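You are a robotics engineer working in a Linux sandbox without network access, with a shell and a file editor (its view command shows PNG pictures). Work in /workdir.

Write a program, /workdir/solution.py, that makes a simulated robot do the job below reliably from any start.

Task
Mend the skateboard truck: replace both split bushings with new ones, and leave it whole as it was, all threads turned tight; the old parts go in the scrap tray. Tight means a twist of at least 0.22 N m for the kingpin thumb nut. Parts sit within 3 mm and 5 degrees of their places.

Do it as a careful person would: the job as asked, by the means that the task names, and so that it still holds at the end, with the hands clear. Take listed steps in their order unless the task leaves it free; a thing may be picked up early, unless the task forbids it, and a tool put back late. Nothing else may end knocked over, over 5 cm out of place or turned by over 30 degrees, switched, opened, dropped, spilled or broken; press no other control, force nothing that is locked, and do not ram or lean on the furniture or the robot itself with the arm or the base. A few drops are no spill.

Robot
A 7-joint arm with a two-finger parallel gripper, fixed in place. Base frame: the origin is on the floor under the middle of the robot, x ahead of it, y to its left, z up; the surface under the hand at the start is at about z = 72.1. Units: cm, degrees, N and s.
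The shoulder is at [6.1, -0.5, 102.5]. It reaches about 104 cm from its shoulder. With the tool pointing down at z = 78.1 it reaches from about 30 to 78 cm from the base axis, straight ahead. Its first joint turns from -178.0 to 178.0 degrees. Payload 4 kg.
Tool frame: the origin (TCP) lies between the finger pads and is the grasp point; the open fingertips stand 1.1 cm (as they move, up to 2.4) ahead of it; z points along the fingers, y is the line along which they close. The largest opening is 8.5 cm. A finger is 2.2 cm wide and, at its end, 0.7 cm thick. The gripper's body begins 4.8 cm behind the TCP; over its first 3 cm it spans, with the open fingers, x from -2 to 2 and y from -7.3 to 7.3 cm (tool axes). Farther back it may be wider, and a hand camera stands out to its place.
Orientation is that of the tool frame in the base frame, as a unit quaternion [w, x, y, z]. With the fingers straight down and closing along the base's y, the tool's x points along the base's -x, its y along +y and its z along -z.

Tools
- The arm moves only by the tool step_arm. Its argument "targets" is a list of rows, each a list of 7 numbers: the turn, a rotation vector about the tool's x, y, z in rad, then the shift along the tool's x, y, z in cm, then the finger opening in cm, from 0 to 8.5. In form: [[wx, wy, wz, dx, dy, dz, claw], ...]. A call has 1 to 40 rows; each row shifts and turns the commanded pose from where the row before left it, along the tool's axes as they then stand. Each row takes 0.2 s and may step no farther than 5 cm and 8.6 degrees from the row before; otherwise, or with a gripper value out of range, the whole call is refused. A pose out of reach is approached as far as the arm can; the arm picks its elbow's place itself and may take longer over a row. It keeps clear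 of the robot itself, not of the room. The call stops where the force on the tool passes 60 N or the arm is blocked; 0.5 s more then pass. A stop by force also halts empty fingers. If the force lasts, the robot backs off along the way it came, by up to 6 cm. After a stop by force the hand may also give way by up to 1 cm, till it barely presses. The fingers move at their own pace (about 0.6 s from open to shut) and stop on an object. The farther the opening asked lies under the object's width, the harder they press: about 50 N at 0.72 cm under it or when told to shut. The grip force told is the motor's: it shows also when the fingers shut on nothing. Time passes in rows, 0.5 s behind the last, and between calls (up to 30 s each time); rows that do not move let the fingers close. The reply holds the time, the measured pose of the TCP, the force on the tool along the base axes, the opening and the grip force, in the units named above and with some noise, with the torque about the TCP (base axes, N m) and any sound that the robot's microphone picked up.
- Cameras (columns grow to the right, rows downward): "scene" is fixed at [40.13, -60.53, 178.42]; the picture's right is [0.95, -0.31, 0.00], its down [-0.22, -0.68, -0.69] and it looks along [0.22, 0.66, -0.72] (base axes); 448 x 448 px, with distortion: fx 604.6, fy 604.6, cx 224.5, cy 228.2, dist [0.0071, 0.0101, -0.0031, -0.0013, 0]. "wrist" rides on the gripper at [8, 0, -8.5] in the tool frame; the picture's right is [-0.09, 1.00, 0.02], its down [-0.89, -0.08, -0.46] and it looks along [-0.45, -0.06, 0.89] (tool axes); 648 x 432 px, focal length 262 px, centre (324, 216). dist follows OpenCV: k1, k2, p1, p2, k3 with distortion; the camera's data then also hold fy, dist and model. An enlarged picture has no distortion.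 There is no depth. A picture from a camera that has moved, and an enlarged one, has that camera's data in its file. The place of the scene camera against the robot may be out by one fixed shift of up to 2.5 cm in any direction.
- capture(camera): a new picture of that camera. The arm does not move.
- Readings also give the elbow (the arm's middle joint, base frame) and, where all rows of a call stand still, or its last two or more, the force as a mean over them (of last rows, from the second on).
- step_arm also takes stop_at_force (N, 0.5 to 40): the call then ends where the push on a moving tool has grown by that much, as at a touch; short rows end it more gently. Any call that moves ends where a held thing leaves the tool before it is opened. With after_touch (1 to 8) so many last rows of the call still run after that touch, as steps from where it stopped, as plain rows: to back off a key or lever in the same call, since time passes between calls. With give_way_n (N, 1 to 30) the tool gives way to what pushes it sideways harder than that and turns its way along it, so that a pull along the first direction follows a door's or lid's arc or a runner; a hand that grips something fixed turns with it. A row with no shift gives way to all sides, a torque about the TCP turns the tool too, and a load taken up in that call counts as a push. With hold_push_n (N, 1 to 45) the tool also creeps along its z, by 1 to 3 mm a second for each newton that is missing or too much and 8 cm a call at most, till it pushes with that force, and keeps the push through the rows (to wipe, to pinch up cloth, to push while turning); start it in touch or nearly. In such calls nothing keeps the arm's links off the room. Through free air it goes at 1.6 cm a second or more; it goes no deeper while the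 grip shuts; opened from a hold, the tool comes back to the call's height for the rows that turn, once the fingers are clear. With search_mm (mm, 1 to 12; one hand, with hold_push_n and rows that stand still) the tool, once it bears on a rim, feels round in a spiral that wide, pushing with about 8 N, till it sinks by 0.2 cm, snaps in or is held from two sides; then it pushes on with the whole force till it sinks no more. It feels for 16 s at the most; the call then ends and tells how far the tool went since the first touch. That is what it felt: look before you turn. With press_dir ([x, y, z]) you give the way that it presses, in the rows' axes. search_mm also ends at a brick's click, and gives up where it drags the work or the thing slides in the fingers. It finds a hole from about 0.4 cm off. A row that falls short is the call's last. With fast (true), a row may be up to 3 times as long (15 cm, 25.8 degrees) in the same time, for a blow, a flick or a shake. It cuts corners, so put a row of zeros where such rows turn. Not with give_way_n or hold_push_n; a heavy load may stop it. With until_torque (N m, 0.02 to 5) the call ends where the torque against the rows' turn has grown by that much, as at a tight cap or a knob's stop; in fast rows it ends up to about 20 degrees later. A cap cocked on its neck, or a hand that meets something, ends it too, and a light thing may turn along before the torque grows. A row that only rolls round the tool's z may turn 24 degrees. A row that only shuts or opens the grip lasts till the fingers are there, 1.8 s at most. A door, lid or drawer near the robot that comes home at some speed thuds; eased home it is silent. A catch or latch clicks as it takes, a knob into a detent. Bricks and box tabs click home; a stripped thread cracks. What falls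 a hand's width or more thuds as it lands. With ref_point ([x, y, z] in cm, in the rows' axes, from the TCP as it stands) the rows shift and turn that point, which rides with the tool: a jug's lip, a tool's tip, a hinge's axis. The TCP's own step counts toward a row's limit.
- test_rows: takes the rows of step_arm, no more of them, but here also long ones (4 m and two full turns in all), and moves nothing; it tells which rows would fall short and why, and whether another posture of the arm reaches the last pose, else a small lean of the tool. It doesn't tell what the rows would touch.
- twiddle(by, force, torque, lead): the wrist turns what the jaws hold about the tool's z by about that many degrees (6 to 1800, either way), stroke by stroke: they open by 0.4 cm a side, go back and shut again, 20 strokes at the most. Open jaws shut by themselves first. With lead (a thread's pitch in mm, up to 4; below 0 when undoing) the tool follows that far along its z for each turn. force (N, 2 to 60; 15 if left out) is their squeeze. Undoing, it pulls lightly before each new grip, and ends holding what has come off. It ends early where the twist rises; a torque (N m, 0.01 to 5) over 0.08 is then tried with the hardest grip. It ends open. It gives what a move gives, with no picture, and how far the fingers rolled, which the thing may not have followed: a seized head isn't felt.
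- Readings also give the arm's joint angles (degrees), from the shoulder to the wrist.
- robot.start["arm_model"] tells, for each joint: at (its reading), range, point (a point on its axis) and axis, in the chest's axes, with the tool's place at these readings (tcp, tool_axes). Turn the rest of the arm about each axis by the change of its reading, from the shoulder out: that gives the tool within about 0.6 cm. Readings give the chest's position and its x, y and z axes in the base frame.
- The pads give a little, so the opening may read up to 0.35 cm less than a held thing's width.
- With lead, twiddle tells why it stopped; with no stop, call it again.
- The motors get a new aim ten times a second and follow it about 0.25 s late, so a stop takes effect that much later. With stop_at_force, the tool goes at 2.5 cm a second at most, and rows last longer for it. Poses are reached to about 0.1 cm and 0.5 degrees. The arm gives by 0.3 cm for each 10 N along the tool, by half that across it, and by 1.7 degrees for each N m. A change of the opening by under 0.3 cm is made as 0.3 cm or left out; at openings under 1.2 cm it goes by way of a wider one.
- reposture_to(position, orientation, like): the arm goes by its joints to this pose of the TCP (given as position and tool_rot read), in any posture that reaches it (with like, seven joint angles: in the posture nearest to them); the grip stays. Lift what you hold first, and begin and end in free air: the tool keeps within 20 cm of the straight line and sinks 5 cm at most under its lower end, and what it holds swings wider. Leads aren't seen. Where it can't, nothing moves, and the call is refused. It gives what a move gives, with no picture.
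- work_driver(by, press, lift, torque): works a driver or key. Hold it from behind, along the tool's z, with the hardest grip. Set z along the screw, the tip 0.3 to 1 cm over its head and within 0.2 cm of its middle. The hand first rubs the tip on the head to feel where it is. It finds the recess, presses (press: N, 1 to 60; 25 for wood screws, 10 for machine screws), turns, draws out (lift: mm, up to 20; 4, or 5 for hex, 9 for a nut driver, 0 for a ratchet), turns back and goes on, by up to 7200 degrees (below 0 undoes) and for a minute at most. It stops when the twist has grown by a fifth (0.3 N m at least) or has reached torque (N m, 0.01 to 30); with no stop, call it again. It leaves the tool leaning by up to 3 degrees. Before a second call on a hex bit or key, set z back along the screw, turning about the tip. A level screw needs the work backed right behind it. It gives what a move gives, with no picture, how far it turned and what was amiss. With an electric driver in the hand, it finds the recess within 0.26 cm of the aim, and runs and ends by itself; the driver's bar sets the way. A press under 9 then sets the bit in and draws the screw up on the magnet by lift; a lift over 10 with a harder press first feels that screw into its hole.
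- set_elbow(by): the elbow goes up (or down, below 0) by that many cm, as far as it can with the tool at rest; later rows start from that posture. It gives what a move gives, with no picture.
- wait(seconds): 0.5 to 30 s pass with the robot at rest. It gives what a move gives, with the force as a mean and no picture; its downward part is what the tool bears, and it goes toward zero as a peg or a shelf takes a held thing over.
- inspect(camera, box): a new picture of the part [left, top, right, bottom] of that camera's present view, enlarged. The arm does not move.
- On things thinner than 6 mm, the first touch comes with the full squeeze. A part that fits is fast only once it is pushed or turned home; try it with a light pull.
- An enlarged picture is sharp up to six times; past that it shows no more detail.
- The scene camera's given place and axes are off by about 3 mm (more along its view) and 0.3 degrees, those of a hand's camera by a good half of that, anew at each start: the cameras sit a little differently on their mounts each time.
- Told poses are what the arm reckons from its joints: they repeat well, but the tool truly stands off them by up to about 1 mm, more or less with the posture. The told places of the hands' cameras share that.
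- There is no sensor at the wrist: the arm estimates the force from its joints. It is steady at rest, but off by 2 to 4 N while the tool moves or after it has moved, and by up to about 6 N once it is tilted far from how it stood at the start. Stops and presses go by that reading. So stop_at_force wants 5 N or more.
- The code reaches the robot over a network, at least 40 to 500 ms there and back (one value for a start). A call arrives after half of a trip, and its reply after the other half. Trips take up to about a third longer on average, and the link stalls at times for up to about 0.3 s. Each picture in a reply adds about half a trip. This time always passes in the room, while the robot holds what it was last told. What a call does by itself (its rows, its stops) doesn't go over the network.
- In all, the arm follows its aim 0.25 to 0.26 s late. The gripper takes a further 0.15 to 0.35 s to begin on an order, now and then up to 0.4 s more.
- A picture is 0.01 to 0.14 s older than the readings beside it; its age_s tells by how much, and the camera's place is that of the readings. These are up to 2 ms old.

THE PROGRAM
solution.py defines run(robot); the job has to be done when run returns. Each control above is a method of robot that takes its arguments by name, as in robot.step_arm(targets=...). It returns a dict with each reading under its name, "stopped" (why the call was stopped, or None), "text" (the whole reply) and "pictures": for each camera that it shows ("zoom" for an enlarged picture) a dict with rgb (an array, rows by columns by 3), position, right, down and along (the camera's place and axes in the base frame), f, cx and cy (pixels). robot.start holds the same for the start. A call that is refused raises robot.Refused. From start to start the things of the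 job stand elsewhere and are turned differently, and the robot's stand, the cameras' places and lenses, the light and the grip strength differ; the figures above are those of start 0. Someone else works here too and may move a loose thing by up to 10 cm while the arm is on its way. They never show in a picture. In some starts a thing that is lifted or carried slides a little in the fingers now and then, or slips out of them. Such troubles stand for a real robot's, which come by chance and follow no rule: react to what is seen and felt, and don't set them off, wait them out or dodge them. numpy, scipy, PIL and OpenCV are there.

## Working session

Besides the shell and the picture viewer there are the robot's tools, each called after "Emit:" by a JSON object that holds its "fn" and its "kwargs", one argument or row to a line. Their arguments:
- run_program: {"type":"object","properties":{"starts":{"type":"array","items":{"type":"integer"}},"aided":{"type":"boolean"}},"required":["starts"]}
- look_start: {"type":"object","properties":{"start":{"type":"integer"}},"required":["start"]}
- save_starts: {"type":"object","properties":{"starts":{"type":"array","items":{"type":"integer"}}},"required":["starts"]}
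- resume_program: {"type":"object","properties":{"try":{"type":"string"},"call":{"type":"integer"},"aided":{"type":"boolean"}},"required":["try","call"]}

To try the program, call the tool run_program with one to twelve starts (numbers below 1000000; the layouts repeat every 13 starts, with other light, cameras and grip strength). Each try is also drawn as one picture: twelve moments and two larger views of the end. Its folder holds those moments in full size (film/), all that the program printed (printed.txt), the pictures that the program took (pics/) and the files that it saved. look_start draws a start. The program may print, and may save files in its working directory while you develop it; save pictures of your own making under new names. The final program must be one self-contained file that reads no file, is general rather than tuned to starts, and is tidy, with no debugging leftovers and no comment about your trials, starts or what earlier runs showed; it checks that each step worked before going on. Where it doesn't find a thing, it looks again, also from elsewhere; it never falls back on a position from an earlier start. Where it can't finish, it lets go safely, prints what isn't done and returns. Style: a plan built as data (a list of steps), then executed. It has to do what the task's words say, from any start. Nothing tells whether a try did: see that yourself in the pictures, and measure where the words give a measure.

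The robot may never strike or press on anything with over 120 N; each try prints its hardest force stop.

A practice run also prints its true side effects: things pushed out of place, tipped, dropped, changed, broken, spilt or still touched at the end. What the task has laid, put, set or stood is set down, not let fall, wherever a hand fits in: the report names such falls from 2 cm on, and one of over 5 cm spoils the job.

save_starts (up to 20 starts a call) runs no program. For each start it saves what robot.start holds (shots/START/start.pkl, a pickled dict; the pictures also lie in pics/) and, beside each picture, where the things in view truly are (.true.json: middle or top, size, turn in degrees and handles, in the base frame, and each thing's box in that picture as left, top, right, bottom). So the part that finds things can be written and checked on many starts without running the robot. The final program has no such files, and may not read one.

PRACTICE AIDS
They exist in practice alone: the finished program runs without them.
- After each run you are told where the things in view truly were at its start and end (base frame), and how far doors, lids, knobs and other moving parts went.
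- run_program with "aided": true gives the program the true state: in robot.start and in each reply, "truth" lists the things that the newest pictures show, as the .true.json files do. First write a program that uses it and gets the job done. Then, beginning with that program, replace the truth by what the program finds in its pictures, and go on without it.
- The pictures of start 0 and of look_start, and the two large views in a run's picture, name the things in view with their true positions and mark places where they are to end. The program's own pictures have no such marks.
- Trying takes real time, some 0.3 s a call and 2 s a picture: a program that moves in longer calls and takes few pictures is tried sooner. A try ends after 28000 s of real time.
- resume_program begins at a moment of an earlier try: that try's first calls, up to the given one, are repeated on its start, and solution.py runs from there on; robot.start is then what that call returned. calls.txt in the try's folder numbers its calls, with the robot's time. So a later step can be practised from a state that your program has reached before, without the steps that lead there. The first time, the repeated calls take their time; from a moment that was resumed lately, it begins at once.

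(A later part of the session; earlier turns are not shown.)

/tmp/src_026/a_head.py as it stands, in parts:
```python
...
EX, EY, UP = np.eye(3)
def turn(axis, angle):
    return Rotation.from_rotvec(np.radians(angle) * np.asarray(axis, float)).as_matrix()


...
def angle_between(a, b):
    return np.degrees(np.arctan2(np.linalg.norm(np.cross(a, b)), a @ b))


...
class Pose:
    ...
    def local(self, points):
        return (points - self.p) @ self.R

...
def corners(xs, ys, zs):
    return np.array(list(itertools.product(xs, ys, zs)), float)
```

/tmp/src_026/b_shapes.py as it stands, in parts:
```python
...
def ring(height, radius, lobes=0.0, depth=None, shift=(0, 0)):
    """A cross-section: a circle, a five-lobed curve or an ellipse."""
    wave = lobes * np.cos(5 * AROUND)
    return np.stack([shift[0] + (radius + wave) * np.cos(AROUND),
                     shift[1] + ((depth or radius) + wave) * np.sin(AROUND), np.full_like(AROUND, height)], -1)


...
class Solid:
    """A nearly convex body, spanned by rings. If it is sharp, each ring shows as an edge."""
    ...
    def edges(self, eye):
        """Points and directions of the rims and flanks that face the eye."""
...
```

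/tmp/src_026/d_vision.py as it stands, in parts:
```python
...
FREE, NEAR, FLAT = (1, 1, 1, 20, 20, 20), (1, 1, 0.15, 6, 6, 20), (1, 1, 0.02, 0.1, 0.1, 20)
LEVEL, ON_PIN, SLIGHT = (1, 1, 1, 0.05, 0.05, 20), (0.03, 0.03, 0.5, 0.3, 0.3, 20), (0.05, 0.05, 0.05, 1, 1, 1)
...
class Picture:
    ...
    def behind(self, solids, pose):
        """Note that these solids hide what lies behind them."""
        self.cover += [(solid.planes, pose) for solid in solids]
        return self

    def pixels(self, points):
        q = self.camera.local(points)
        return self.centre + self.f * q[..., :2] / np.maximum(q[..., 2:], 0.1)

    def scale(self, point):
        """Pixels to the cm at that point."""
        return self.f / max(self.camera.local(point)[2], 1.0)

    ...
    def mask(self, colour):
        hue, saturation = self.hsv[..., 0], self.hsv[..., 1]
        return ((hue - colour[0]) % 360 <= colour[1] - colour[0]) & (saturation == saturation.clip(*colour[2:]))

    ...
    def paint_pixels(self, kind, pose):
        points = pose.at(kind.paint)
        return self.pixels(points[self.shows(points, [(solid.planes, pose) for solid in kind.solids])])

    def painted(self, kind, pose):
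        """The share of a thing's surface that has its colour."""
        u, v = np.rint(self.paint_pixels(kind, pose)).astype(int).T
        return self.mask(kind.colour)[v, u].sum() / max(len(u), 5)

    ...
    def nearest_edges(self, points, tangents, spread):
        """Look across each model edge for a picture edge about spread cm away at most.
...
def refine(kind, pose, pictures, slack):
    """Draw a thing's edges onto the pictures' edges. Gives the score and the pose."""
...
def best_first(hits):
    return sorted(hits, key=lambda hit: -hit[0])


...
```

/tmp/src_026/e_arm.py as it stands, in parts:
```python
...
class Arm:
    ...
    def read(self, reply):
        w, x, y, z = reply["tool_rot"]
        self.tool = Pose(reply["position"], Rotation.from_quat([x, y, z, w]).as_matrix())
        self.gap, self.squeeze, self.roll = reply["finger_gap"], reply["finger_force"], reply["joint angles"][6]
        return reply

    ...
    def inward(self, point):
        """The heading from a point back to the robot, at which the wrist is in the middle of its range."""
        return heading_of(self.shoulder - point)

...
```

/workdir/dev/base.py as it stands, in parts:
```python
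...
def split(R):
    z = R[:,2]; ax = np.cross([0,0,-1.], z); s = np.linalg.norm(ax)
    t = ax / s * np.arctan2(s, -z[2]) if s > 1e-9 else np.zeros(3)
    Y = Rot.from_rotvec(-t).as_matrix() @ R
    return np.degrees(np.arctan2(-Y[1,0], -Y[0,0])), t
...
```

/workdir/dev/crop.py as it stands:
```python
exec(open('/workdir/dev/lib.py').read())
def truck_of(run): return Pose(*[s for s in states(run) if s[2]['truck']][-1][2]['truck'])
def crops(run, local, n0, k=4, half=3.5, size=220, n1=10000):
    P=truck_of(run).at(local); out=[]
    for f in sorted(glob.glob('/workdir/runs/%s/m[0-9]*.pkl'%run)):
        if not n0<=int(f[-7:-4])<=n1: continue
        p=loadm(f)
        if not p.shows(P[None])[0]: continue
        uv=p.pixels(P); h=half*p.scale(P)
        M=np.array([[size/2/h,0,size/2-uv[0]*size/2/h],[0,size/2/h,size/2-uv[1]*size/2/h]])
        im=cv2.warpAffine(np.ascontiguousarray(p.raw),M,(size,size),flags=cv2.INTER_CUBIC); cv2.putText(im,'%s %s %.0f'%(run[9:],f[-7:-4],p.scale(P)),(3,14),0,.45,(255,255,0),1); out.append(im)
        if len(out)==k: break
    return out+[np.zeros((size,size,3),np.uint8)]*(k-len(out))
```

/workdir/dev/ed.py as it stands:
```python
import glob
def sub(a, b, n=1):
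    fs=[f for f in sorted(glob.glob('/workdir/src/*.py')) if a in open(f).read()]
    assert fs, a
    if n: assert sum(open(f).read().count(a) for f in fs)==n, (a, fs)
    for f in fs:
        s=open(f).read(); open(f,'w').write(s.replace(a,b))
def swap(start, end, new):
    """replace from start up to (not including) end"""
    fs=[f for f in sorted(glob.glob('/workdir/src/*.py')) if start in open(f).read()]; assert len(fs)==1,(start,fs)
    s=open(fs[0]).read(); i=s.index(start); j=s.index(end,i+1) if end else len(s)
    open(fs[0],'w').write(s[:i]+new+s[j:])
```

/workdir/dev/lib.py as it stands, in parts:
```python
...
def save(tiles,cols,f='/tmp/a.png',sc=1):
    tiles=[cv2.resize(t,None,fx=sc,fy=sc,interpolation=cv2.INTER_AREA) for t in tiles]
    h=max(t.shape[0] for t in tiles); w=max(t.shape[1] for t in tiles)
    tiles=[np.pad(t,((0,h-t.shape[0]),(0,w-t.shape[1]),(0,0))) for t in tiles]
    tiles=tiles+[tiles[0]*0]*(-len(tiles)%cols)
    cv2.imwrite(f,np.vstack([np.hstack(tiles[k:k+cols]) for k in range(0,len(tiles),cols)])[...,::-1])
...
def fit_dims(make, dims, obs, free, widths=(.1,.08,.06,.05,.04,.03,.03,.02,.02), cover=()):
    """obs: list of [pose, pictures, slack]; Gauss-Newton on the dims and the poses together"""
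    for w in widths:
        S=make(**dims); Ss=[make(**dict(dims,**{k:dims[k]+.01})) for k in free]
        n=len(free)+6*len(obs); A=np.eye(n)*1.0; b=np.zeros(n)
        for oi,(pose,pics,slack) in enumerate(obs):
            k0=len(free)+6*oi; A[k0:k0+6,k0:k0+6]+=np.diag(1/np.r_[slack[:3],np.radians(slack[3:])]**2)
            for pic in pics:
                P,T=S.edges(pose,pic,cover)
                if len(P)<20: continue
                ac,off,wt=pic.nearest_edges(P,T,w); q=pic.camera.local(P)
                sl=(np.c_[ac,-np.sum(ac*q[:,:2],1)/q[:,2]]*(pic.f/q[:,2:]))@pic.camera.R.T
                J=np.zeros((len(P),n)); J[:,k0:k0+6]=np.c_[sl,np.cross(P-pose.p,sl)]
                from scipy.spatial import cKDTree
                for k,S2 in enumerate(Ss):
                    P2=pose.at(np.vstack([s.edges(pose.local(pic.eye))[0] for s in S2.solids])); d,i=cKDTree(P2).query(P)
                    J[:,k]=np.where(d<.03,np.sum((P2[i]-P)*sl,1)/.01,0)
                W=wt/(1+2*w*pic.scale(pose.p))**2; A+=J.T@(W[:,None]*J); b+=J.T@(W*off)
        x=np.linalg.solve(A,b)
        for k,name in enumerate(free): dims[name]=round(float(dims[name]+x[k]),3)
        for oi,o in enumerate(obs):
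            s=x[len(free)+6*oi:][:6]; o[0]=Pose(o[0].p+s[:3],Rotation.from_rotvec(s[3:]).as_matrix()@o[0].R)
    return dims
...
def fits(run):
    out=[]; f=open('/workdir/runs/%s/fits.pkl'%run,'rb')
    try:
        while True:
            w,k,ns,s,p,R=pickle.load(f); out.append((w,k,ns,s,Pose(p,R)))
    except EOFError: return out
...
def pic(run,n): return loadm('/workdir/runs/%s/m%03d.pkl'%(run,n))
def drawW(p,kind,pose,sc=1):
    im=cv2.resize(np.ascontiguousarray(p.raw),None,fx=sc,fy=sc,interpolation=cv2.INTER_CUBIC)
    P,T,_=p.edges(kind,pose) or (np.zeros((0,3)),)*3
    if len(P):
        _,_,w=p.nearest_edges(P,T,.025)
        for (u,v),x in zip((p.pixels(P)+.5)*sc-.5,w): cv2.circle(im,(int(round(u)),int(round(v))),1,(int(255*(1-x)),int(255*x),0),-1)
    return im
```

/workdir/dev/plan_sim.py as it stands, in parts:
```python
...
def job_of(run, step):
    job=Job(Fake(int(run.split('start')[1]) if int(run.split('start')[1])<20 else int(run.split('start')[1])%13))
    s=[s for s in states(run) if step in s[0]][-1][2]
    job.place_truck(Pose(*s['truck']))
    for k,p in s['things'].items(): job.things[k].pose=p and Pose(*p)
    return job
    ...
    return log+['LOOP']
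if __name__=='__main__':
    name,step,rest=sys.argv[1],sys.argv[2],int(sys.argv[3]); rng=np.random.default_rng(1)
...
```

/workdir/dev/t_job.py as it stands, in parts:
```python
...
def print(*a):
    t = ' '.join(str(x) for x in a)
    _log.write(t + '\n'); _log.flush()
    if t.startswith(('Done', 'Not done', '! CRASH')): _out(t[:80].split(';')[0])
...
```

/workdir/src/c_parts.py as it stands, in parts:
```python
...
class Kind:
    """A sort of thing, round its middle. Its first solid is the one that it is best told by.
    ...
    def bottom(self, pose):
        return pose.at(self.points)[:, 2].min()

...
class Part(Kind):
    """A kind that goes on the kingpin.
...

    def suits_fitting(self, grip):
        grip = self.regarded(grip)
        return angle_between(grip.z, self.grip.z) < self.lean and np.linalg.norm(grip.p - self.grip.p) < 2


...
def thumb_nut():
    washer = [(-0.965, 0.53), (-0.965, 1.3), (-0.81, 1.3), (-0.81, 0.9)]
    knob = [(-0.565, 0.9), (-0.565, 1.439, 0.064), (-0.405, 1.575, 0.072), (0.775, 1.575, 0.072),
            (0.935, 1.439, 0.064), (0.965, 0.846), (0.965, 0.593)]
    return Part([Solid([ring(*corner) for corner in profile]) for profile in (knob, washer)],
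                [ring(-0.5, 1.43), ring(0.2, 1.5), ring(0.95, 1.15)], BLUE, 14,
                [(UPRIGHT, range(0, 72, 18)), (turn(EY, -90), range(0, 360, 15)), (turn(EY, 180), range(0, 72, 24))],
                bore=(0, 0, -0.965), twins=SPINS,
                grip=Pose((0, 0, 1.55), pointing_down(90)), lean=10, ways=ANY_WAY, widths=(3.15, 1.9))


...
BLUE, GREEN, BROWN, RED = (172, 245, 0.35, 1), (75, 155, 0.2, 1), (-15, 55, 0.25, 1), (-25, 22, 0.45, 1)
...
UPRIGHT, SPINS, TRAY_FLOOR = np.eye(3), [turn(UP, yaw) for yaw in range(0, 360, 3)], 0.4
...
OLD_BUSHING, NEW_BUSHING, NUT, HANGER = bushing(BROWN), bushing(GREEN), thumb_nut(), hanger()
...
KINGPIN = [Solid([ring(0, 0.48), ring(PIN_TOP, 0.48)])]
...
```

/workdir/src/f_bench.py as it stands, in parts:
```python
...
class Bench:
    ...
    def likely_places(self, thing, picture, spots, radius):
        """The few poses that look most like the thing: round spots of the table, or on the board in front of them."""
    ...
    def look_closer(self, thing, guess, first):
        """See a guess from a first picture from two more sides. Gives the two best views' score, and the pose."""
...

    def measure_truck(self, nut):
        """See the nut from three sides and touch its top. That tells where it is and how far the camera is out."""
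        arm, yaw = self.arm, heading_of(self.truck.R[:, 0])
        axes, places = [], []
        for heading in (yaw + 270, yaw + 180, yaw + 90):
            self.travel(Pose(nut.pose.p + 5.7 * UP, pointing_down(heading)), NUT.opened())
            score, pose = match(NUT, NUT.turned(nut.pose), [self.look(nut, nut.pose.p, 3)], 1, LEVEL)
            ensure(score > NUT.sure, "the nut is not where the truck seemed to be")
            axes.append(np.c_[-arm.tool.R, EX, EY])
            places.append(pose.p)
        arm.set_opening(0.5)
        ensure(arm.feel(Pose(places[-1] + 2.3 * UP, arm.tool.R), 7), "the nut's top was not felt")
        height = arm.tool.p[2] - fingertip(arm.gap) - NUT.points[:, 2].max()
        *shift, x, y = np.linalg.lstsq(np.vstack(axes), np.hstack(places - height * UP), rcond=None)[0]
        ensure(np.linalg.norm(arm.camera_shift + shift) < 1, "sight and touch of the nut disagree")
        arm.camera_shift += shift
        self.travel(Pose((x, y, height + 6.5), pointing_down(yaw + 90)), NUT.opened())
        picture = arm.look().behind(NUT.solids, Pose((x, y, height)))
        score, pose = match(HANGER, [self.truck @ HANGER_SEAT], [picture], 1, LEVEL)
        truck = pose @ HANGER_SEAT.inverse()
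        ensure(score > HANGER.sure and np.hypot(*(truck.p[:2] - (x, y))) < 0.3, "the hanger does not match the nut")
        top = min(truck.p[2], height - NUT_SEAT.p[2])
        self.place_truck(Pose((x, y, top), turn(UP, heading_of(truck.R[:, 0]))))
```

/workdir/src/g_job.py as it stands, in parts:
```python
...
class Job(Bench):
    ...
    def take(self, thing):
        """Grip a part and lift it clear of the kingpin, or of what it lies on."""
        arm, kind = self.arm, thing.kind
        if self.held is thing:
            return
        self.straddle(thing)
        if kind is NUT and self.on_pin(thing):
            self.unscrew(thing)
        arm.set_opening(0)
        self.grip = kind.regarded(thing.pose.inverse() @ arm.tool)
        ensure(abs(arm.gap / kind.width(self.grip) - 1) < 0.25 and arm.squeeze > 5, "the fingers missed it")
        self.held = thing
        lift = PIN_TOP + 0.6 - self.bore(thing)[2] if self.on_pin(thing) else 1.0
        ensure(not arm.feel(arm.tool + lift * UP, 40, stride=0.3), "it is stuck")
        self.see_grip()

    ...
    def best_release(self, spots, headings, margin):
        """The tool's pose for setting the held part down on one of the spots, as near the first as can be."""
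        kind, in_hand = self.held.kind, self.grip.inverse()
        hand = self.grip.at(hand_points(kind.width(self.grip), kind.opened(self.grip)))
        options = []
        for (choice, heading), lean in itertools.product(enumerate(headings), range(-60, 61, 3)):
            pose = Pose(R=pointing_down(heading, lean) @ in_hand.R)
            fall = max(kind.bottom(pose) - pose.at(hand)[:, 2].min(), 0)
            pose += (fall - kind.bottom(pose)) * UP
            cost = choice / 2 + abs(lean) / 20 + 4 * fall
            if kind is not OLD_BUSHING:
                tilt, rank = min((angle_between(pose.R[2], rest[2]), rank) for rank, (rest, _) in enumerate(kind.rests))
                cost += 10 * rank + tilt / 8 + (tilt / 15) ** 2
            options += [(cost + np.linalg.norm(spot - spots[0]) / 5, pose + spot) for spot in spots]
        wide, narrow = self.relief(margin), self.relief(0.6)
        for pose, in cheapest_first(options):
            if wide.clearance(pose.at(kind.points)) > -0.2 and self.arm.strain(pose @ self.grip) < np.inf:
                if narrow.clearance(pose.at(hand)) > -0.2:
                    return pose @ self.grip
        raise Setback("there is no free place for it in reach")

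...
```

```bash
cd /workdir && python3 - <<'EOF'
exec(open('/workdir/dev/ed.py').read())
sub('''                tilt, rank = min((angle_between(pose.R[2], rest[2]), rank) for rank, (rest, _) in enumerate(kind.rests))
''','''                rank, tilt = kind.nearest_rest(pose)
''')
sub('''    def suits_fitting(self, grip):''','''    def nearest_rest(self, pose):
        """The number of the rest that a pose is nearest to, and the angle by which it is off."""
        cosines = [(self.twins @ rest[2] @ pose.R[2]).max() for rest, _ in self.rests]
        return np.argmax(cosines), np.degrees(np.arccos(min(max(cosines), 1)))

    def suits_fitting(self, grip):''')
EOF
(python3 dev/plan_sim.py nut "set the thumb" 1 > /tmp/p3;python3 dev/plan_sim.py "new upper" "fit the new upper" 1 > /tmp/p5) & python3 dev/plan_sim.py nut "set the thumb" 2 > /tmp/p4;  wait; for i in 3 4 5; do echo "-- $i"; awk 'NR%2==1 || !/ok/' /tmp/p$i | cut -c1-150; done
```

```text
-- 3
start1 ['g0 r0@90 [-20. -23.] d90->1', 'g45 r33@90 [-20. -23.] d12->0', 'ok'] 1s
start1 ['NOGRASP'] 1s
start10 ['g15 r0@90 [-20. -23.] d90->1', 'g45 r42@90 [-20. -23.] d3->0', 'ok'] 1s
start11 ['g45 r33@90 [-20. -23.] d12->0', 'ok'] 1s
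start12 ['g15 r60@-90 [-20. -23.] d15->0', 'ok'] 1s
start2 ['g21 r15@90 [-20. -23.] d90->1', 'g45 r39@90 [-20. -23.] d6->0', 'ok'] 2s
start3 ['g15 r45@90 [-20. -23.] d30->0', 'ok'] 1s
start5 ['g15 r60@-90 [-19. -26.] d15->0', 'ok'] 1s
start6 ['g30 r60@-90 [-20. -23.] d0->0', 'ok'] 1s
start7 ['g45 r33@90 [-19. -24.] d12->0', 'ok'] 1s
start9 ['g30 r51@-90 [-20. -23.] d9->0', 'ok'] 1s
-- 4
start1 ['g15 r60@-90 [-19. -26.] d105->1', 'g45 r33@90 [-20. -23.] d12->0', 'ok'] 1s
start10 ['g45 r45@90 [-20. -23.] d90->1', 'g45 r42@90 [-20. -23.] d3->0', 'ok'] 2s
start11 ['g45 r42@-90 [-20. -23.] d93->1', 'g30 r60@-120 [-20. -23.] d0->0', 'ok'] 2s
start12 ['g45 r42@90 [-20. -23.] d93->1', 'g60 r24@90 [-20. -23.] d6->0', 'ok'] 2s
start2 ['g15 r60@-90 [-20. -23.] d105->1', 'g45 r39@90 [-20. -23.] d6->0', 'ok'] 2s
start3 ['g15 r60@-90 [-20. -23.] d105->1', 'g45 r36@90 [-20. -23.] d9->0', 'ok'] 2s
start5 ['g45 r39@90 [-17. -24.] d96->1', 'g33 r60@-90 [-19. -26.] d0->0', 'ok'] 2s
start6 ['g15 r60@-90 [-20. -23.] d105->1', 'g45 r42@90 [-20. -23.] d3->0', 'ok'] 2s
start7 ['g45 r45@-90 [-19. -26.] d90->1', 'g30 r57@-90 [-19. -22.] d3->0', 'ok'] 2s
start9 ['g15 r60@-90 [-19. -24.] d105->1', 'g45 r42@90 [-20. -23.] d3->0', 'ok'] 2s
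-- 5
start1 ['g15 r60@-90 [-21. -30.] d15->0', 'ok'] 1s
start10 ['g21 r60@-90 [-25. -26.] d15->0', 'ok'] 1s
start11 ['g45 r39@90 [-17. -28.] d6->0', 'ok'] 1s
start12 ['g15 r60@-90 [-23. -28.] d15->0', 'ok'] 1s
start2 ['g21 r60@-90 [-25. -26.] d15->0', 'ok'] 1s
start3 ['g30 r60@-90 [-23. -28.] d0->0', 'ok'] 1s
start5 ['g15 r60@-90 [-21. -30.] d15->0', 'ok'] 1s
start6 ['g45 r42@90 [-17. -28.] d3->0', 'ok'] 1s
start7 ['g45 r36@90 [-17. -28.] d9->0', 'ok'] 1s
start9 ['g30 r51@90 [-17. -16.] d9->0', 'ok'] 1s
```

```bash
cd /workdir && cat > /tmp/n1.py <<'EOF'
exec(open('/workdir/dev/crop.py').read())
run='025_start20'
F=[f for f in fits(run) if f[1]=='NUT']
for f in F[-12:]: print(f[0],f[2],'%.2f'%f[3],truck_of(run).local(f[4].p),f[4].z)
EOF
python3 /tmp/n1.py; grep -n "L NUT" runs/025_start20/log.txt | head -12
```

```text
look_closer [210, 212, 204] 0.22 [  8.081 -30.648  -4.156] [-0.99  -0.012  0.142]
look_closer [219, 217, 215] 0.27 [  7.242 -47.28   -5.374] [-0.952  0.297 -0.07 ]
look_closer [225, 227, 223] 0.15 [  7.85  -43.782  -5.602] [-0.998  0.006  0.059]
look_closer [233, 231, 229] 0.12 [  1.158 -23.682  -4.524] [0.037 0.999 0.03 ]
look_closer [240, 242, 238] 0.08 [ -2.127 -45.906  -5.449] [ 0.831 -0.554 -0.051]
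look_closer [265, 267, 263] 0.16 [ 8.017  0.019 -1.465] [ 0.992  0.007 -0.129]
look_closer [269, 271, 263] 0.10 [ 7.653 -6.786 -5.536] [ 0.995  0.01  -0.099]
look_closer [276, 278, 274] 0.18 [  8.014 -23.575  -1.692] [ 0.987  0.01  -0.162]
look_closer [280, 282, 274] 0.24 [  7.933 -18.13   -4.839] [-0.989 -0.012  0.15 ]
look_closer [295, 297, 293] 0.19 [-3.564  4.616 -2.254] [-0.995  0.003 -0.099]
look_closer [320, 318, 316] 0.28 [  8.084 -44.594  -5.707] [-0.957  0.283 -0.059]
look_closer [322, 324, 316] 0.21 [  8.404 -42.076  -3.986] [-0.984  0.17  -0.057]
74:  L NUT 66 [0.41, 0.4, 0.24, 0.22, 0.19] [array([ -5.2, -15.5,  -0.9]), array([-15.5, -19.6,  -6.9])] 2.3s
84:  L NUT 76 [0.25, 0.23, 0.21, 0.2, 0.19] [] 3.1s
85:  L NUT 77 [] [] 1.0s
86:  L NUT 78 [0.45, 0.41, 0.3, 0.29, 0.27] [array([ -5.7, -18.7,  -1. ]), array([ -0.4, -22.6,  -6.7])] 3.1s
96:  L NUT 88 [0.37, 0.32, 0.31, 0.3, 0.28] [] 11.3s
97:  L NUT 89 [0.44, 0.32, 0.25, 0.17] [array([ -2.4, -39.1,  -6.5])] 7.1s
103:  L NUT 95 [] [] 1.7s
104:  L NUT 96 [] [] 2.0s
105:  L NUT 97 [] [] 1.8s
107:  L NUT 99 [0.48, 0.47, 0.4, 0.39, 0.36] [array([-15.1, -20.1,  -6.6]), array([ -0.9, -23.3,  -6.8]), array([  1.5, -23.6,  -6.9]), array([ -1.6, -25.7,  -6.8])] 7.4s
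125:  L NUT 117 [0.35, 0.33, 0.28, 0.2, 0.19] [] 11.8s
126:  L NUT 118 [] [] 4.5s
```

```bash
cd /workdir && cat > /tmp/n2.py <<'EOF'
exec(open('/workdir/dev/crop.py').read())
run='025_start20'
F=[f for f in fits(run) if f[1]=='NUT' and np.linalg.norm(truck_of(run).local(f[4].p)-(-15.3,-20,-6.7))<2.5]
tiles=[]
for f in F:
    print(f[0],f[2],'%.2f'%f[3],truck_of(run).local(f[4].p),f[4].z)
f=max([f for f in F if f[0]=='look_closer'],key=lambda f:f[3]); pose=f[4]
for n in sorted({n for f in F if f[0]=='look_closer' for n in f[2]})[:6]:
    p=pic(run,n); uv=p.pixels(pose.p); h=int(2.3*p.scale(pose.p)); sc=220/h
    if p.scale(pose.p)<30: continue
    for im in (cv2.resize(np.ascontiguousarray(p.raw),None,fx=sc,fy=sc,interpolation=cv2.INTER_CUBIC),drawW(p,NUT,pose,sc)):
        im=(255*(im/255.)**.7).astype(np.uint8)
        u,v=(uv*sc).astype(int); tiles.append(im[max(v-220,0):v+220,max(u-220,0):u+220])
save(tiles[:4],2)
EOF
python3 /tmp/n2.py
```

```text
look_closer [72, 74, 66] 0.28 [-15.602 -19.67   -6.583] [-0.306 -0.952 -0.011]
look_closer [103, 101, 99] 0.33 [-15.831 -19.658  -7.423] [0.297 0.955 0.017]
look_closer [138, 140, 136] 0.38 [-15.773 -19.95   -6.823] [0.298 0.954 0.002]
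look_closer [148, 150, 146] 0.34 [-15.745 -19.769  -7.087] [0.303 0.953 0.025]
look_closer [178, 180, 176] 0.28 [-15.795 -19.719  -7.184] [-0.272 -0.962 -0.024]
look_closer [196, 198, 194] 0.36 [-15.633 -19.67   -6.626] [-0.305 -0.952 -0.009]
```

View /tmp/a.png

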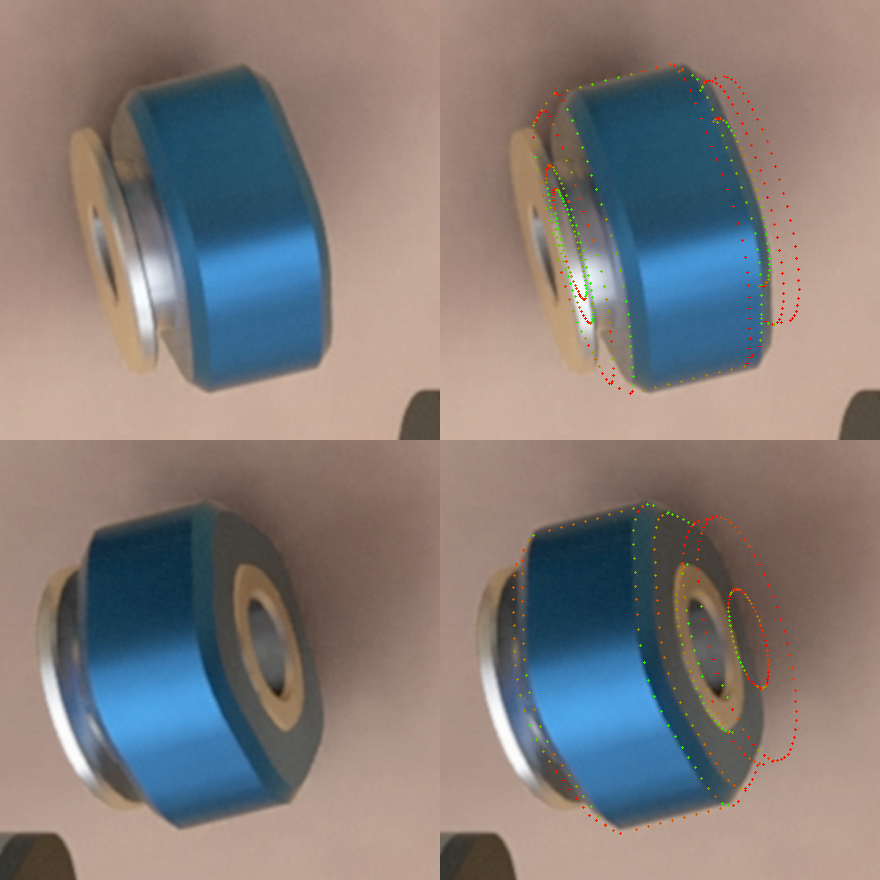

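```bash
cd /workdir && sed -i 's/P,T=S.edges(pose,pic,cover)/P,T,_=pic.edges(S,pose)/' dev/lib.py && cat > /tmp/n3.py <<'EOF'
exec(open('/workdir/dev/crop.py').read())
run='025_start20'
F=[f for f in fits(run) if f[1]=='NUT' and f[0]=='look_closer' and np.linalg.norm(truck_of(run).local(f[4].p)-(-15.3,-20,-6.7))<2.5]
pics=[pic(run,n) for f in F[:4] for n in f[2][:2]]
def make(w0,w1,wr,hole,neck,k0,k1,k2,k3,r0,r1,l0,l1):
    washer=[(w0,hole),(w0,wr),(w1,wr),(w1,neck)]
    knob=[(k0,neck),(k0,r0,l0),(k1,r1,l1),(k2,r1,l1),(k3,r0,l0),(0.965,0.846),(0.965,0.593)]
    return Kind([Solid([ring(*c) for c in pr]) for pr in (knob,washer)]+[Solid([ring(w1,neck),ring(k0,neck)],sharp=False)],[ring(0.3,1.5)],BLUE,14,NUT.rests)
dims=dict(w0=-.965,w1=-.81,wr=1.3,hole=.53,neck=.85,k0=-.46,k1=-.3,k2=.775,k3=.935,r0=1.439,r1=1.575,l0=.064,l1=.072)
pose=F[0][4]
K=make(**dims)
best=best_first(refine(K,pose@Pose((0,0,dz),turn(UP,a)),pics,FREE) for a in (0,24,48) for dz in (-.1,0,.1)); print([round(b[0],2) for b in best])
obs=[[best[0][1],pics,FREE]]
# upright views from another run
r2='026_start101'
for f in [f for f in fits(r2) if f[1]=='NUT' and f[0]=='measure_truck'][:2]+[f for f in fits(r2) if f[1]=='NUT' and f[0]=='see_grip'][:1]: obs.append([f[4],[pic(r2,f[2][0])],(1,1,.05,3,3,20)])
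dims=fit_dims(make,dims,obs,list(dims),widths=(.06,.05,.04,.03,.03,.02,.02,.02)); print(dims)
K=make(**dims); pose=obs[0][0]; print(truck_of(run).local(pose.p),pose.R[2], K.bottom(pose)-truck_of(run).p[2])
tiles=[]
for p in pics:
    P,T,tl=p.edges(K,pose); w=p.nearest_edges(P,T,.025)[2]; print('%.2f %.2f %.2f'%(w.mean(),(w*tl).mean(),p.painted(K,pose)))
for p,pose in [(pics[4],pose),(pics[5],pose),(obs[1][1][0],obs[1][0]),(obs[3][1][0],obs[3][0])]:
    uv=p.pixels(pose.p); h=int(2.3*p.scale(pose.p)); sc=220/h
    im=(255*(drawW(p,K,pose,sc)/255.)**.7).astype(np.uint8)
    u,v=(uv*sc).astype(int); tiles.append(im[max(v-220,0):v+220,max(u-220,0):u+220])
save(tiles,2)
EOF
python3 /tmp/n3.py
```

```text
[np.float64(0.62), np.float64(0.62), np.float64(0.62), np.float64(0.61), np.float64(0.61), np.float64(0.61), np.float64(0.61), np.float64(0.61), np.float64(0.61)]
{'w0': -0.934, 'w1': -0.785, 'wr': 1.282, 'hole': 0.437, 'neck': 0.874, 'k0': -0.451, 'k1': -0.312, 'k2': 0.789, 'k3': 0.933, 'r0': 1.426, 'r1': 1.564, 'l0': 0.063, 'l1': 0.066}
[-15.612 -19.659  -6.589] [ 0.992  0.129 -0.008] -8.132002540207907
0.72 0.75 1.00
0.69 0.73 1.00
0.71 0.74 1.00
0.71 0.75 1.00
0.72 0.75 1.00
0.50 0.52 1.00
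0.61 0.64 1.00
0.68 0.68 1.00
```

View /tmp/a.png

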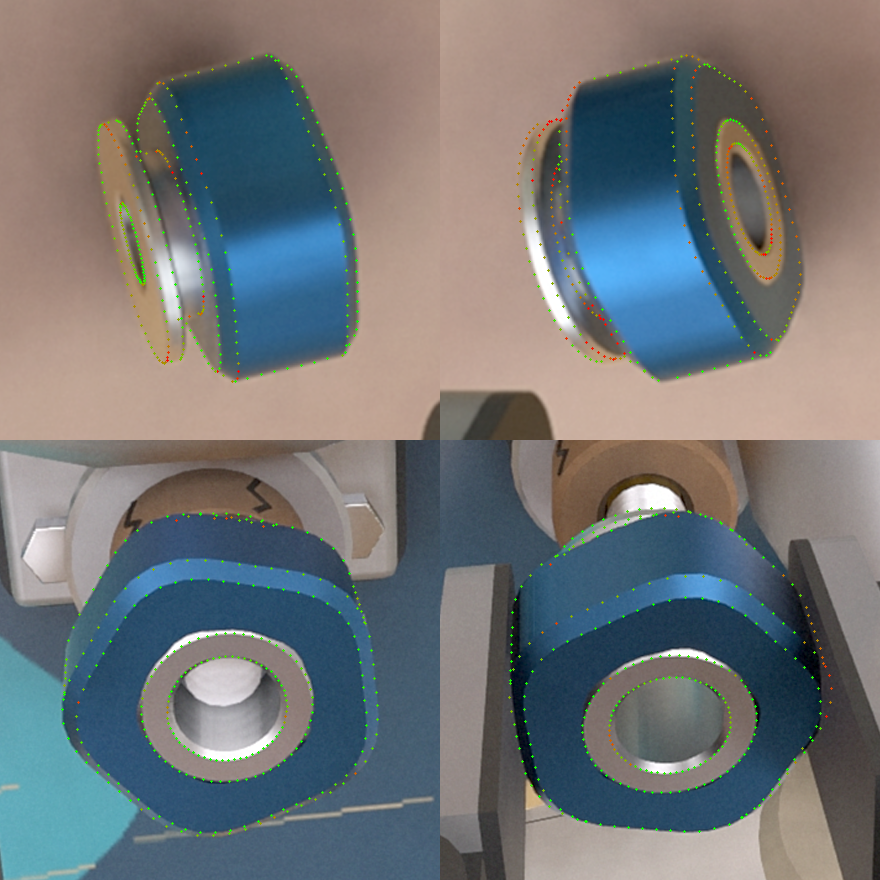

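```bash
cd /workdir && python3 - <<'EOF'
exec(open('/workdir/dev/ed.py').read())
swap('''    washer = [(-0.965, 0.53)''','''                [(UPRIGHT, range(0, 72, 18))''','''    washer = [(-0.965, 0.44), (-0.965, 1.29), (-0.8, 1.29), (-0.8, 0.87)]
    knob = [(-0.46, 0.87), (-0.46, 1.435, 0.064), (-0.32, 1.57, 0.07), (0.78, 1.57, 0.07),
            (0.935, 1.435, 0.064), (0.965, 0.846), (0.965, 0.593)]
    return Part([Solid([ring(*corner) for corner in profile]) for profile in (knob, washer)],
                [ring(height, 1.5) for height in (-0.3, 0.05, 0.4, 0.75)] + [ring(0.95, 1.15)[::2]], BLUE, 14,
''')
EOF
cat > /tmp/n4.py <<'EOF'
exec(open('/workdir/dev/crop.py').read())
for run in sys.argv[1:]:
    T=truck_of(run); out=[]
    for w,k,ns,s,p in fits(run):
        if k!='NUT': continue
        P=pic(run,ns[0]).behind(KINGPIN,T)
        onpin=w=='glimpse' and np.hypot(*T.local(p.p)[:2])<.4
        s2,p2=refine(NUT,p,[P],LEVEL if w=='measure_truck' else ON_PIN if onpin else NEAR)
        out.append('%s %.2f>%.2f d%.2f z%+.2f'%(w[0]+('p' if onpin else ''),s,s2,np.hypot(*(p2.p-p.p)[:2]),(p2.p-p.p)[2]))
    print(run[9:],' | '.join(out), 'end z %.2f'%T.local(p2.p)[2])
EOF
python3 /tmp/n4.py 026_start100 026_start101 026_start103 026_start104 026_start108 026_start110
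```

```text
100 m 0.86>0.86 d0.04 z+0.06 | m 0.89>0.92 d0.04 z+0.05 | m 0.90>0.93 d0.03 z+0.05 | gp 0.86>0.86 d0.01 z+0.00 | gp 0.86>0.85 d0.01 z+0.01 | gp 0.88>0.90 d0.01 z+0.00 | s 0.87>0.89 d0.04 z+0.04 | s 0.88>0.76 d0.02 z+0.02 | g 0.91>0.73 d0.03 z+0.03 | g 0.84>0.69 d0.03 z+0.03 | s 0.87>0.80 d0.03 z+0.03 | s 0.88>0.89 d0.04 z+0.04 | gp 0.88>0.87 d0.01 z+0.01 | gp 0.89>0.91 d0.01 z+0.00 | gp 0.87>0.90 d0.01 z+0.00 | gp 0.88>0.90 d0.01 z+0.00 | gp 0.84>0.89 d0.01 z-0.00 | gp 0.85>0.88 d0.00 z+0.00 end z 4.39
101 m 0.86>0.87 d0.04 z+0.06 | m 0.90>0.92 d0.03 z+0.05 | m 0.90>0.94 d0.03 z+0.04 | gp 0.87>0.92 d0.00 z-0.01 | gp 0.88>0.91 d0.01 z+0.00 | gp 0.84>0.83 d0.01 z+0.01 | s 0.84>0.85 d0.04 z+0.03 | s 0.89>0.84 d0.02 z+0.02 | g 0.90>0.74 d0.03 z+0.03 | g 0.88>0.72 d0.03 z+0.04 | s 0.88>0.89 d0.04 z+0.04 | s 0.87>0.88 d0.04 z+0.04 | gp 0.89>0.90 d0.01 z+0.01 | gp 0.89>0.91 d0.01 z+0.00 | gp 0.85>0.85 d0.01 z+0.01 | gp 0.85>0.84 d0.01 z+0.01 | gp 0.87>0.90 d0.00 z+0.00 | gp 0.86>0.90 d0.00 z+0.00 end z 4.38
103 m 0.81>0.82 d0.04 z+0.06 | m 0.88>0.91 d0.03 z+0.05 | m 0.88>0.90 d0.04 z+0.05 | gp 0.86>0.87 d0.00 z+0.00 | gp 0.84>0.89 d0.01 z+0.00 | gp 0.82>0.83 d0.01 z+0.01 | s 0.86>0.86 d0.03 z+0.03 | s 0.86>0.68 d0.03 z+0.03 | g 0.87>0.68 d0.02 z+0.02 | g 0.86>0.68 d0.03 z+0.04 | s 0.84>0.70 d0.05 z+0.04 | s 0.85>0.87 d0.04 z+0.04 | gp 0.87>0.90 d0.00 z+0.00 | gp 0.88>0.91 d0.00 z+0.00 | gp 0.84>0.87 d0.00 z+0.00 | gp 0.84>0.88 d0.00 z+0.00 | gp 0.84>0.88 d0.00 z+0.00 | gp 0.84>0.87 d0.00 z+0.00 | gp 0.82>0.83 d0.01 z+0.01 end z 4.34
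104 m 0.86>0.86 d0.04 z+0.06 | m 0.90>0.93 d0.03 z+0.05 | m 0.92>0.95 d0.03 z+0.05 | gp 0.90>0.92 d0.00 z+0.00 | gp 0.90>0.93 d0.00 z+0.00 | gp 0.91>0.93 d0.00 z+0.00 | gp 0.91>0.92 d0.01 z+0.00 | s 0.87>0.89 d0.03 z+0.03 | s 0.89>0.77 d0.04 z+0.04 | g 0.92>0.77 d0.03 z+0.03 | g 0.92>0.76 d0.03 z+0.04 | s 0.89>0.76 d0.04 z+0.04 | s 0.88>0.90 d0.05 z+0.05 | gp 0.91>0.92 d0.01 z+0.00 | gp 0.91>0.91 d0.01 z+0.00 | gp 0.90>0.92 d0.00 z+0.00 | gp 0.85>0.90 d0.01 z-0.01 | gp 0.89>0.90 d0.01 z+0.00 | gp 0.89>0.91 d0.01 z+0.00 end z 4.37
108 m 0.88>0.88 d0.04 z+0.06 | m 0.92>0.94 d0.03 z+0.05 | m 0.90>0.92 d0.03 z+0.05 | gp 0.89>0.90 d0.01 z+0.01 | gp 0.86>0.91 d0.01 z-0.01 | gp 0.88>0.91 d0.01 z+0.00 | s 0.89>0.90 d0.05 z+0.04 | s 0.90>0.70 d0.03 z+0.03 | g 0.91>0.72 d0.03 z+0.03 | g 0.91>0.73 d0.03 z+0.03 | s 0.89>0.73 d0.04 z+0.04 | s 0.89>0.89 d0.04 z+0.04 | gp 0.86>0.85 d0.01 z+0.01 | gp 0.89>0.91 d0.01 z+0.00 | gp 0.89>0.91 d0.00 z+0.00 | gp 0.90>0.92 d0.00 z+0.00 | gp 0.87>0.91 d0.00 z-0.00 | gp 0.88>0.90 d0.00 z+0.00 end z 4.40
110 m 0.86>0.85 d0.04 z+0.05 | m 0.88>0.91 d0.04 z+0.05 | m 0.93>0.95 d0.03 z+0.05 | gp 0.89>0.91 d0.01 z+0.00 | gp 0.87>0.86 d0.01 z+0.01 | gp 0.87>0.84 d0.01 z+0.01 | gp 0.86>0.84 d0.01 z+0.01 | s 0.85>0.87 d0.02 z+0.02 | s 0.88>0.90 d0.04 z+0.04 | g 0.86>0.70 d0.02 z+0.02 | g 0.89>0.76 d0.03 z+0.04 | s 0.89>0.89 d0.04 z+0.03 | s 0.89>0.90 d0.03 z+0.03 | gp 0.89>0.93 d0.00 z-0.00 | gp 0.88>0.91 d0.01 z+0.00 | gp 0.85>0.84 d0.01 z+0.01 | gp 0.89>0.91 d0.00 z-0.00 | gp 0.89>0.91 d0.00 z+0.00 | gp 0.86>0.85 d0.01 z+0.01 end z 4.34
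```

```bash
cd /workdir && cat > /tmp/n5.py <<'EOF'
exec(open('/workdir/dev/crop.py').read())
tiles=[]
for run in sys.argv[1:]:
    T=truck_of(run)
    w,k,ns,s,p=[f for f in fits(run) if f[1]=='NUT' and f[0]=='glimpse' and np.hypot(*T.local(f[4].p)[:2])>4][0]
    P=pic(run,ns[0]); s2,p=refine(NUT,p,[P],NEAR)
    E,Tn,tl=P.edges(NUT,p); w=P.nearest_edges(E,Tn,.025)[2]; print('%.2f %.2f %.2f'%(w.mean(),(w*tl).mean(),P.painted(NUT,p)))
    im=drawW(P,NUT,p); m=P.mask(BLUE)
    for u,v in np.rint(P.paint_pixels(NUT,p)).astype(int): cv2.circle(im,(int(u),int(v)),2,(255,255,255) if m[v,u] else (255,0,255),-1)
    u,v=P.pixels(p.p).astype(int); tiles.append(im[max(v-150,0):v+150,u-150:u+150])
save(tiles,3)
EOF
python3 /tmp/n5.py 026_start100 026_start103 026_start108
```

```text
0.91 0.93 0.53
0.88 0.89 0.51
0.91 0.93 0.52
```

View /tmp/a.png

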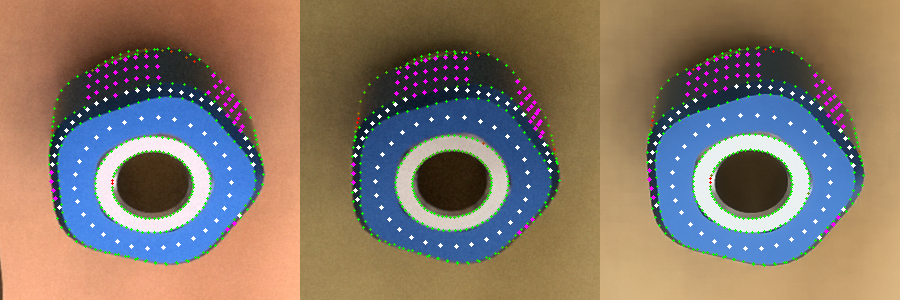

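```bash
cd /workdir && python3 - <<'EOF'
exec(open('/workdir/dev/ed.py').read())
sub('[ring(height, 1.5) for height in (-0.3, 0.05, 0.4, 0.75)] + [ring(0.95, 1.15)[::2]], BLUE','[ring(-0.35, 1.5), ring(0.3, 1.5), ring(0.82, 1.48), ring(0.95, 1.15)[::2]], BLUE')
EOF
python3 /tmp/n5.py 026_start100 026_start103 026_start108
cat > /tmp/n6.py <<'EOF'
exec(open('/workdir/dev/plan_sim.py').read().split("if __name__")[0])
def replay(run,name,step,groups):
    job=job_of(run,step); thing=job.things[name]; T=job.truck
    for ns in groups:
        first=pic(run,ns[-1]).behind(KINGPIN,T); patch=first.meta['point']; kind=thing.kind
        cell=10 if kind.radius>5 else 5
        nine=cell*corners((0,-1,1),(0,-1,1),(0,))@turn(UP,job.arm.inward(patch)).T
        t=time.time(); L=job.likely_places(thing,first,patch+nine,.6*cell)
        print(ns,[(T.local(p.p).round(1),round(float(refine(kind,p,[first],SLIGHT)[0]),2)) for p in L],'%.0fs'%(time.time()-t))
        if len(ns)<3: continue
        ps=[pic(run,n).behind(KINGPIN,T) for n in ns[:2]]
        for g in L:
            if np.linalg.norm(g.p-ps[0].meta['point'])<3+kind.radius/2:
                it=iter(ps); job.look=lambda *a: next(it); job.pass_over=lambda *a:None
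                s,p=job.look_closer(thing,g,first); print('    %.2f'%s,T.local(p.p),p.z,'up',p.R[2])
if __name__=='__main__':
    replay('025_start20','nut','undo',[(72,74,66),(101,103,99),(138,140,136),(148,150,146),(178,180,176),(196,198,194),(210,212,204),(217,219,215),(318,320,316),(280,282,274)])
EOF
cp /tmp/n6.py dev/replay.py; python3 dev/replay.py
```

```text
0.91 0.93 0.68
0.88 0.89 0.68
0.91 0.93 0.68
(72, 74, 66) [(array([-15.6, -19.6,  -7. ]), 0.55)] 2s
    0.65 [-15.62  -19.592  -6.775] [-0.296 -0.955 -0.005] up [ 0.99   0.14  -0.005]
(101, 103, 99) [] 3s
(138, 140, 136) [(array([-15.7, -19.4,  -6.9]), 0.59)] 2s
    0.48 [-15.696 -19.395  -7.129] [-0.313 -0.948 -0.051] up [ 0.998  0.039 -0.051]
(148, 150, 146) [(array([-15.7, -19.9,  -7. ]), 0.59)] 2s
    0.45 [-15.621 -19.785  -7.293] [0.338 0.94  0.048] up [ 0.986 -0.163  0.048]
(178, 180, 176) [(array([-15.8, -19.9,  -7.2]), 0.61)] 3s
    0.68 [-15.628 -19.65   -6.645] [-0.301 -0.953 -0.008] up [ 0.991  0.133 -0.008]
(196, 198, 194) [(array([-15.6, -19.9,  -7.3]), 0.61)] 1s
    0.67 [-15.638 -19.662  -6.64 ] [-0.306 -0.952 -0.005] up [ 0.993  0.117 -0.005]
(210, 212, 204) [(array([  7.8, -22.7,  -6.7]), 0.45)] 3s
(217, 219, 215) [(array([  7.9, -31.8,  -6.7]), 0.48)] 2s
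(318, 320, 316) [] 1s
(280, 282, 274) [(array([  7.7, -26.7,  -6.7]), 0.4)] 3s
```

```bash
cd /workdir && for r in 15 22 23; do echo "== $r"; grep -E "^  L HANGER|^  C |Setback|DROP|Not done" runs/025_start$r/log.txt | cut -c1-170 | tail -n 200 | awk '/DROP/{buf=""} {buf=buf"\n"$0} END{print buf}' | grep -v "\[\] [0-9.]*s$" | head -14; done
```

```text
== 15

! DROP fit the new lower bushing 0.25 [-15.21  17.46  -4.02]
Setback (fit the new lower bushing): forced
  C 0.77 [0.8, 0.75, 0.52]
  L HANGER 399 [0.38, 0.37, 0.36, 0.34, 0.33] [array([-10.9,  -2.8,  -5.4]), array([-19.7, -18.1,  -5.3]), array([-11.6,  -0.3,   0.8])] 76.9s
  C 0.28 [0.21, 0.19, 0.34]
  C 0.26 [0.22, 0.17, 0.3]
  C 0.24 [0.19, 0.15, 0.3]
  L HANGER 413 [0.39, 0.38, 0.37, 0.36, 0.34] [array([-10. ,  -2.2,  -4.9]), array([-14.2,  -2.6,  -5.1]), array([-19.3, -20.5,  -5.6]), array([-11.3,   1.3,  -5.1])] 37.
  C 0.25 [0.19, 0.21, 0.3]
  C 0.24 [0.22, 0.2, 0.27]
  C 0.30 [0.28, 0.22, 0.32]
  C 0.21 [0.18, 0.14, 0.24]
  L HANGER 431 [0.45, 0.43, 0.36, 0.29, 0.28] [array([-10.6,  -2.2,  -5.1]), array([-13.7,  -0.5,   1.1])] 88.2s
== 22

! DROP fit the new lower bushing 0.60 [-4.06  8.53  1.12]
Setback (fit the new lower bushing): forced
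  C 0.73 [0.75, 0.17, 0.7]
Setback (fit the hanger): it does not lie still
  L HANGER 243 [0.59, 0.5, 0.49, 0.36, 0.35] [array([-21. ,   8. ,  -5.4]), array([-26.8,   8.7,  -5.5]), array([-24.8,  12. ,  -5.5])] 70.4s
  C 0.59 [0.58, 0.5, 0.59]
Setback (fit the hanger): it does not lie still
  L HANGER 267 [0.61, 0.52, 0.48, 0.47, 0.37] [array([-21. ,   8. ,  -5.4]), array([-26.5,   8.8,  -5.8]), array([-24.7,  12.1,  -5.9]), array([-9.3, 16.7, -5.3])] 62.1s
  C 0.60 [0.59, 0.56, 0.61]
Setback (fit the hanger): it does not lie still
  L HANGER 291 [0.59, 0.51, 0.49, 0.48, 0.37] [array([-21. ,   8. ,  -5.4]), array([-26.8,   8.7,  -5.6]), array([-24.9,  12.4,  -5.5]), array([-9.4, 16.7, -5.7])] 75.2s
  C 0.58 [0.58, 0.54, 0.59]
Setback (fit the hanger): it does not lie still
== 23

! DROP fit the hanger 0.91 [-18.98  -3.01  -3.  ]
Setback (fit the hanger): forced
Setback (fit the hanger): something was in the hand's way
Setback (fit the hanger): something was in the hand's way
Setback (fit the hanger): something was in the hand's way
  L HANGER 444 [0.56, 0.49, 0.46, 0.44, 0.37] [array([-21.9,  -2.8,  -5.4]), array([-16.7,  -4.5,  -5.3])] 40.4s
  C 0.53 [0.47, 0.49, 0.58]
  L HANGER 456 [0.63, 0.57, 0.48, 0.43, 0.39] [array([-21.9,  -2.9,  -5.4]), array([-16.2,  -4.5,  -5.5]), array([-18.1,  -6. ,   0.2]), array([-17.4,  -0.1,   0.5])] 38.
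  C 0.42 [0.21, 0.19, 0.62]
  L HANGER 465 [0.64, 0.5, 0.49, 0.44, 0.4] [array([-21.9,  -2.9,  -5.5]), array([-16.,  -4.,  -5.]), array([-18.2,  -6. ,   0.1]), array([-17.5,  -0.1,   0.3])] 38.7s
  C 0.42 [0.21, 0.2, 0.64]
  L HANGER 474 [0.63, 0.48, 0.47, 0.44, 0.4] [array([-21.9,  -2.8,  -5.4]), array([-16.2,  -4.4,  -5.1]), array([-18. ,  -5.7,   0.4]), array([-17.5,  -0.1,   0.4])] 37.8
  C 0.41 [0.19, 0.19, 0.63]
```

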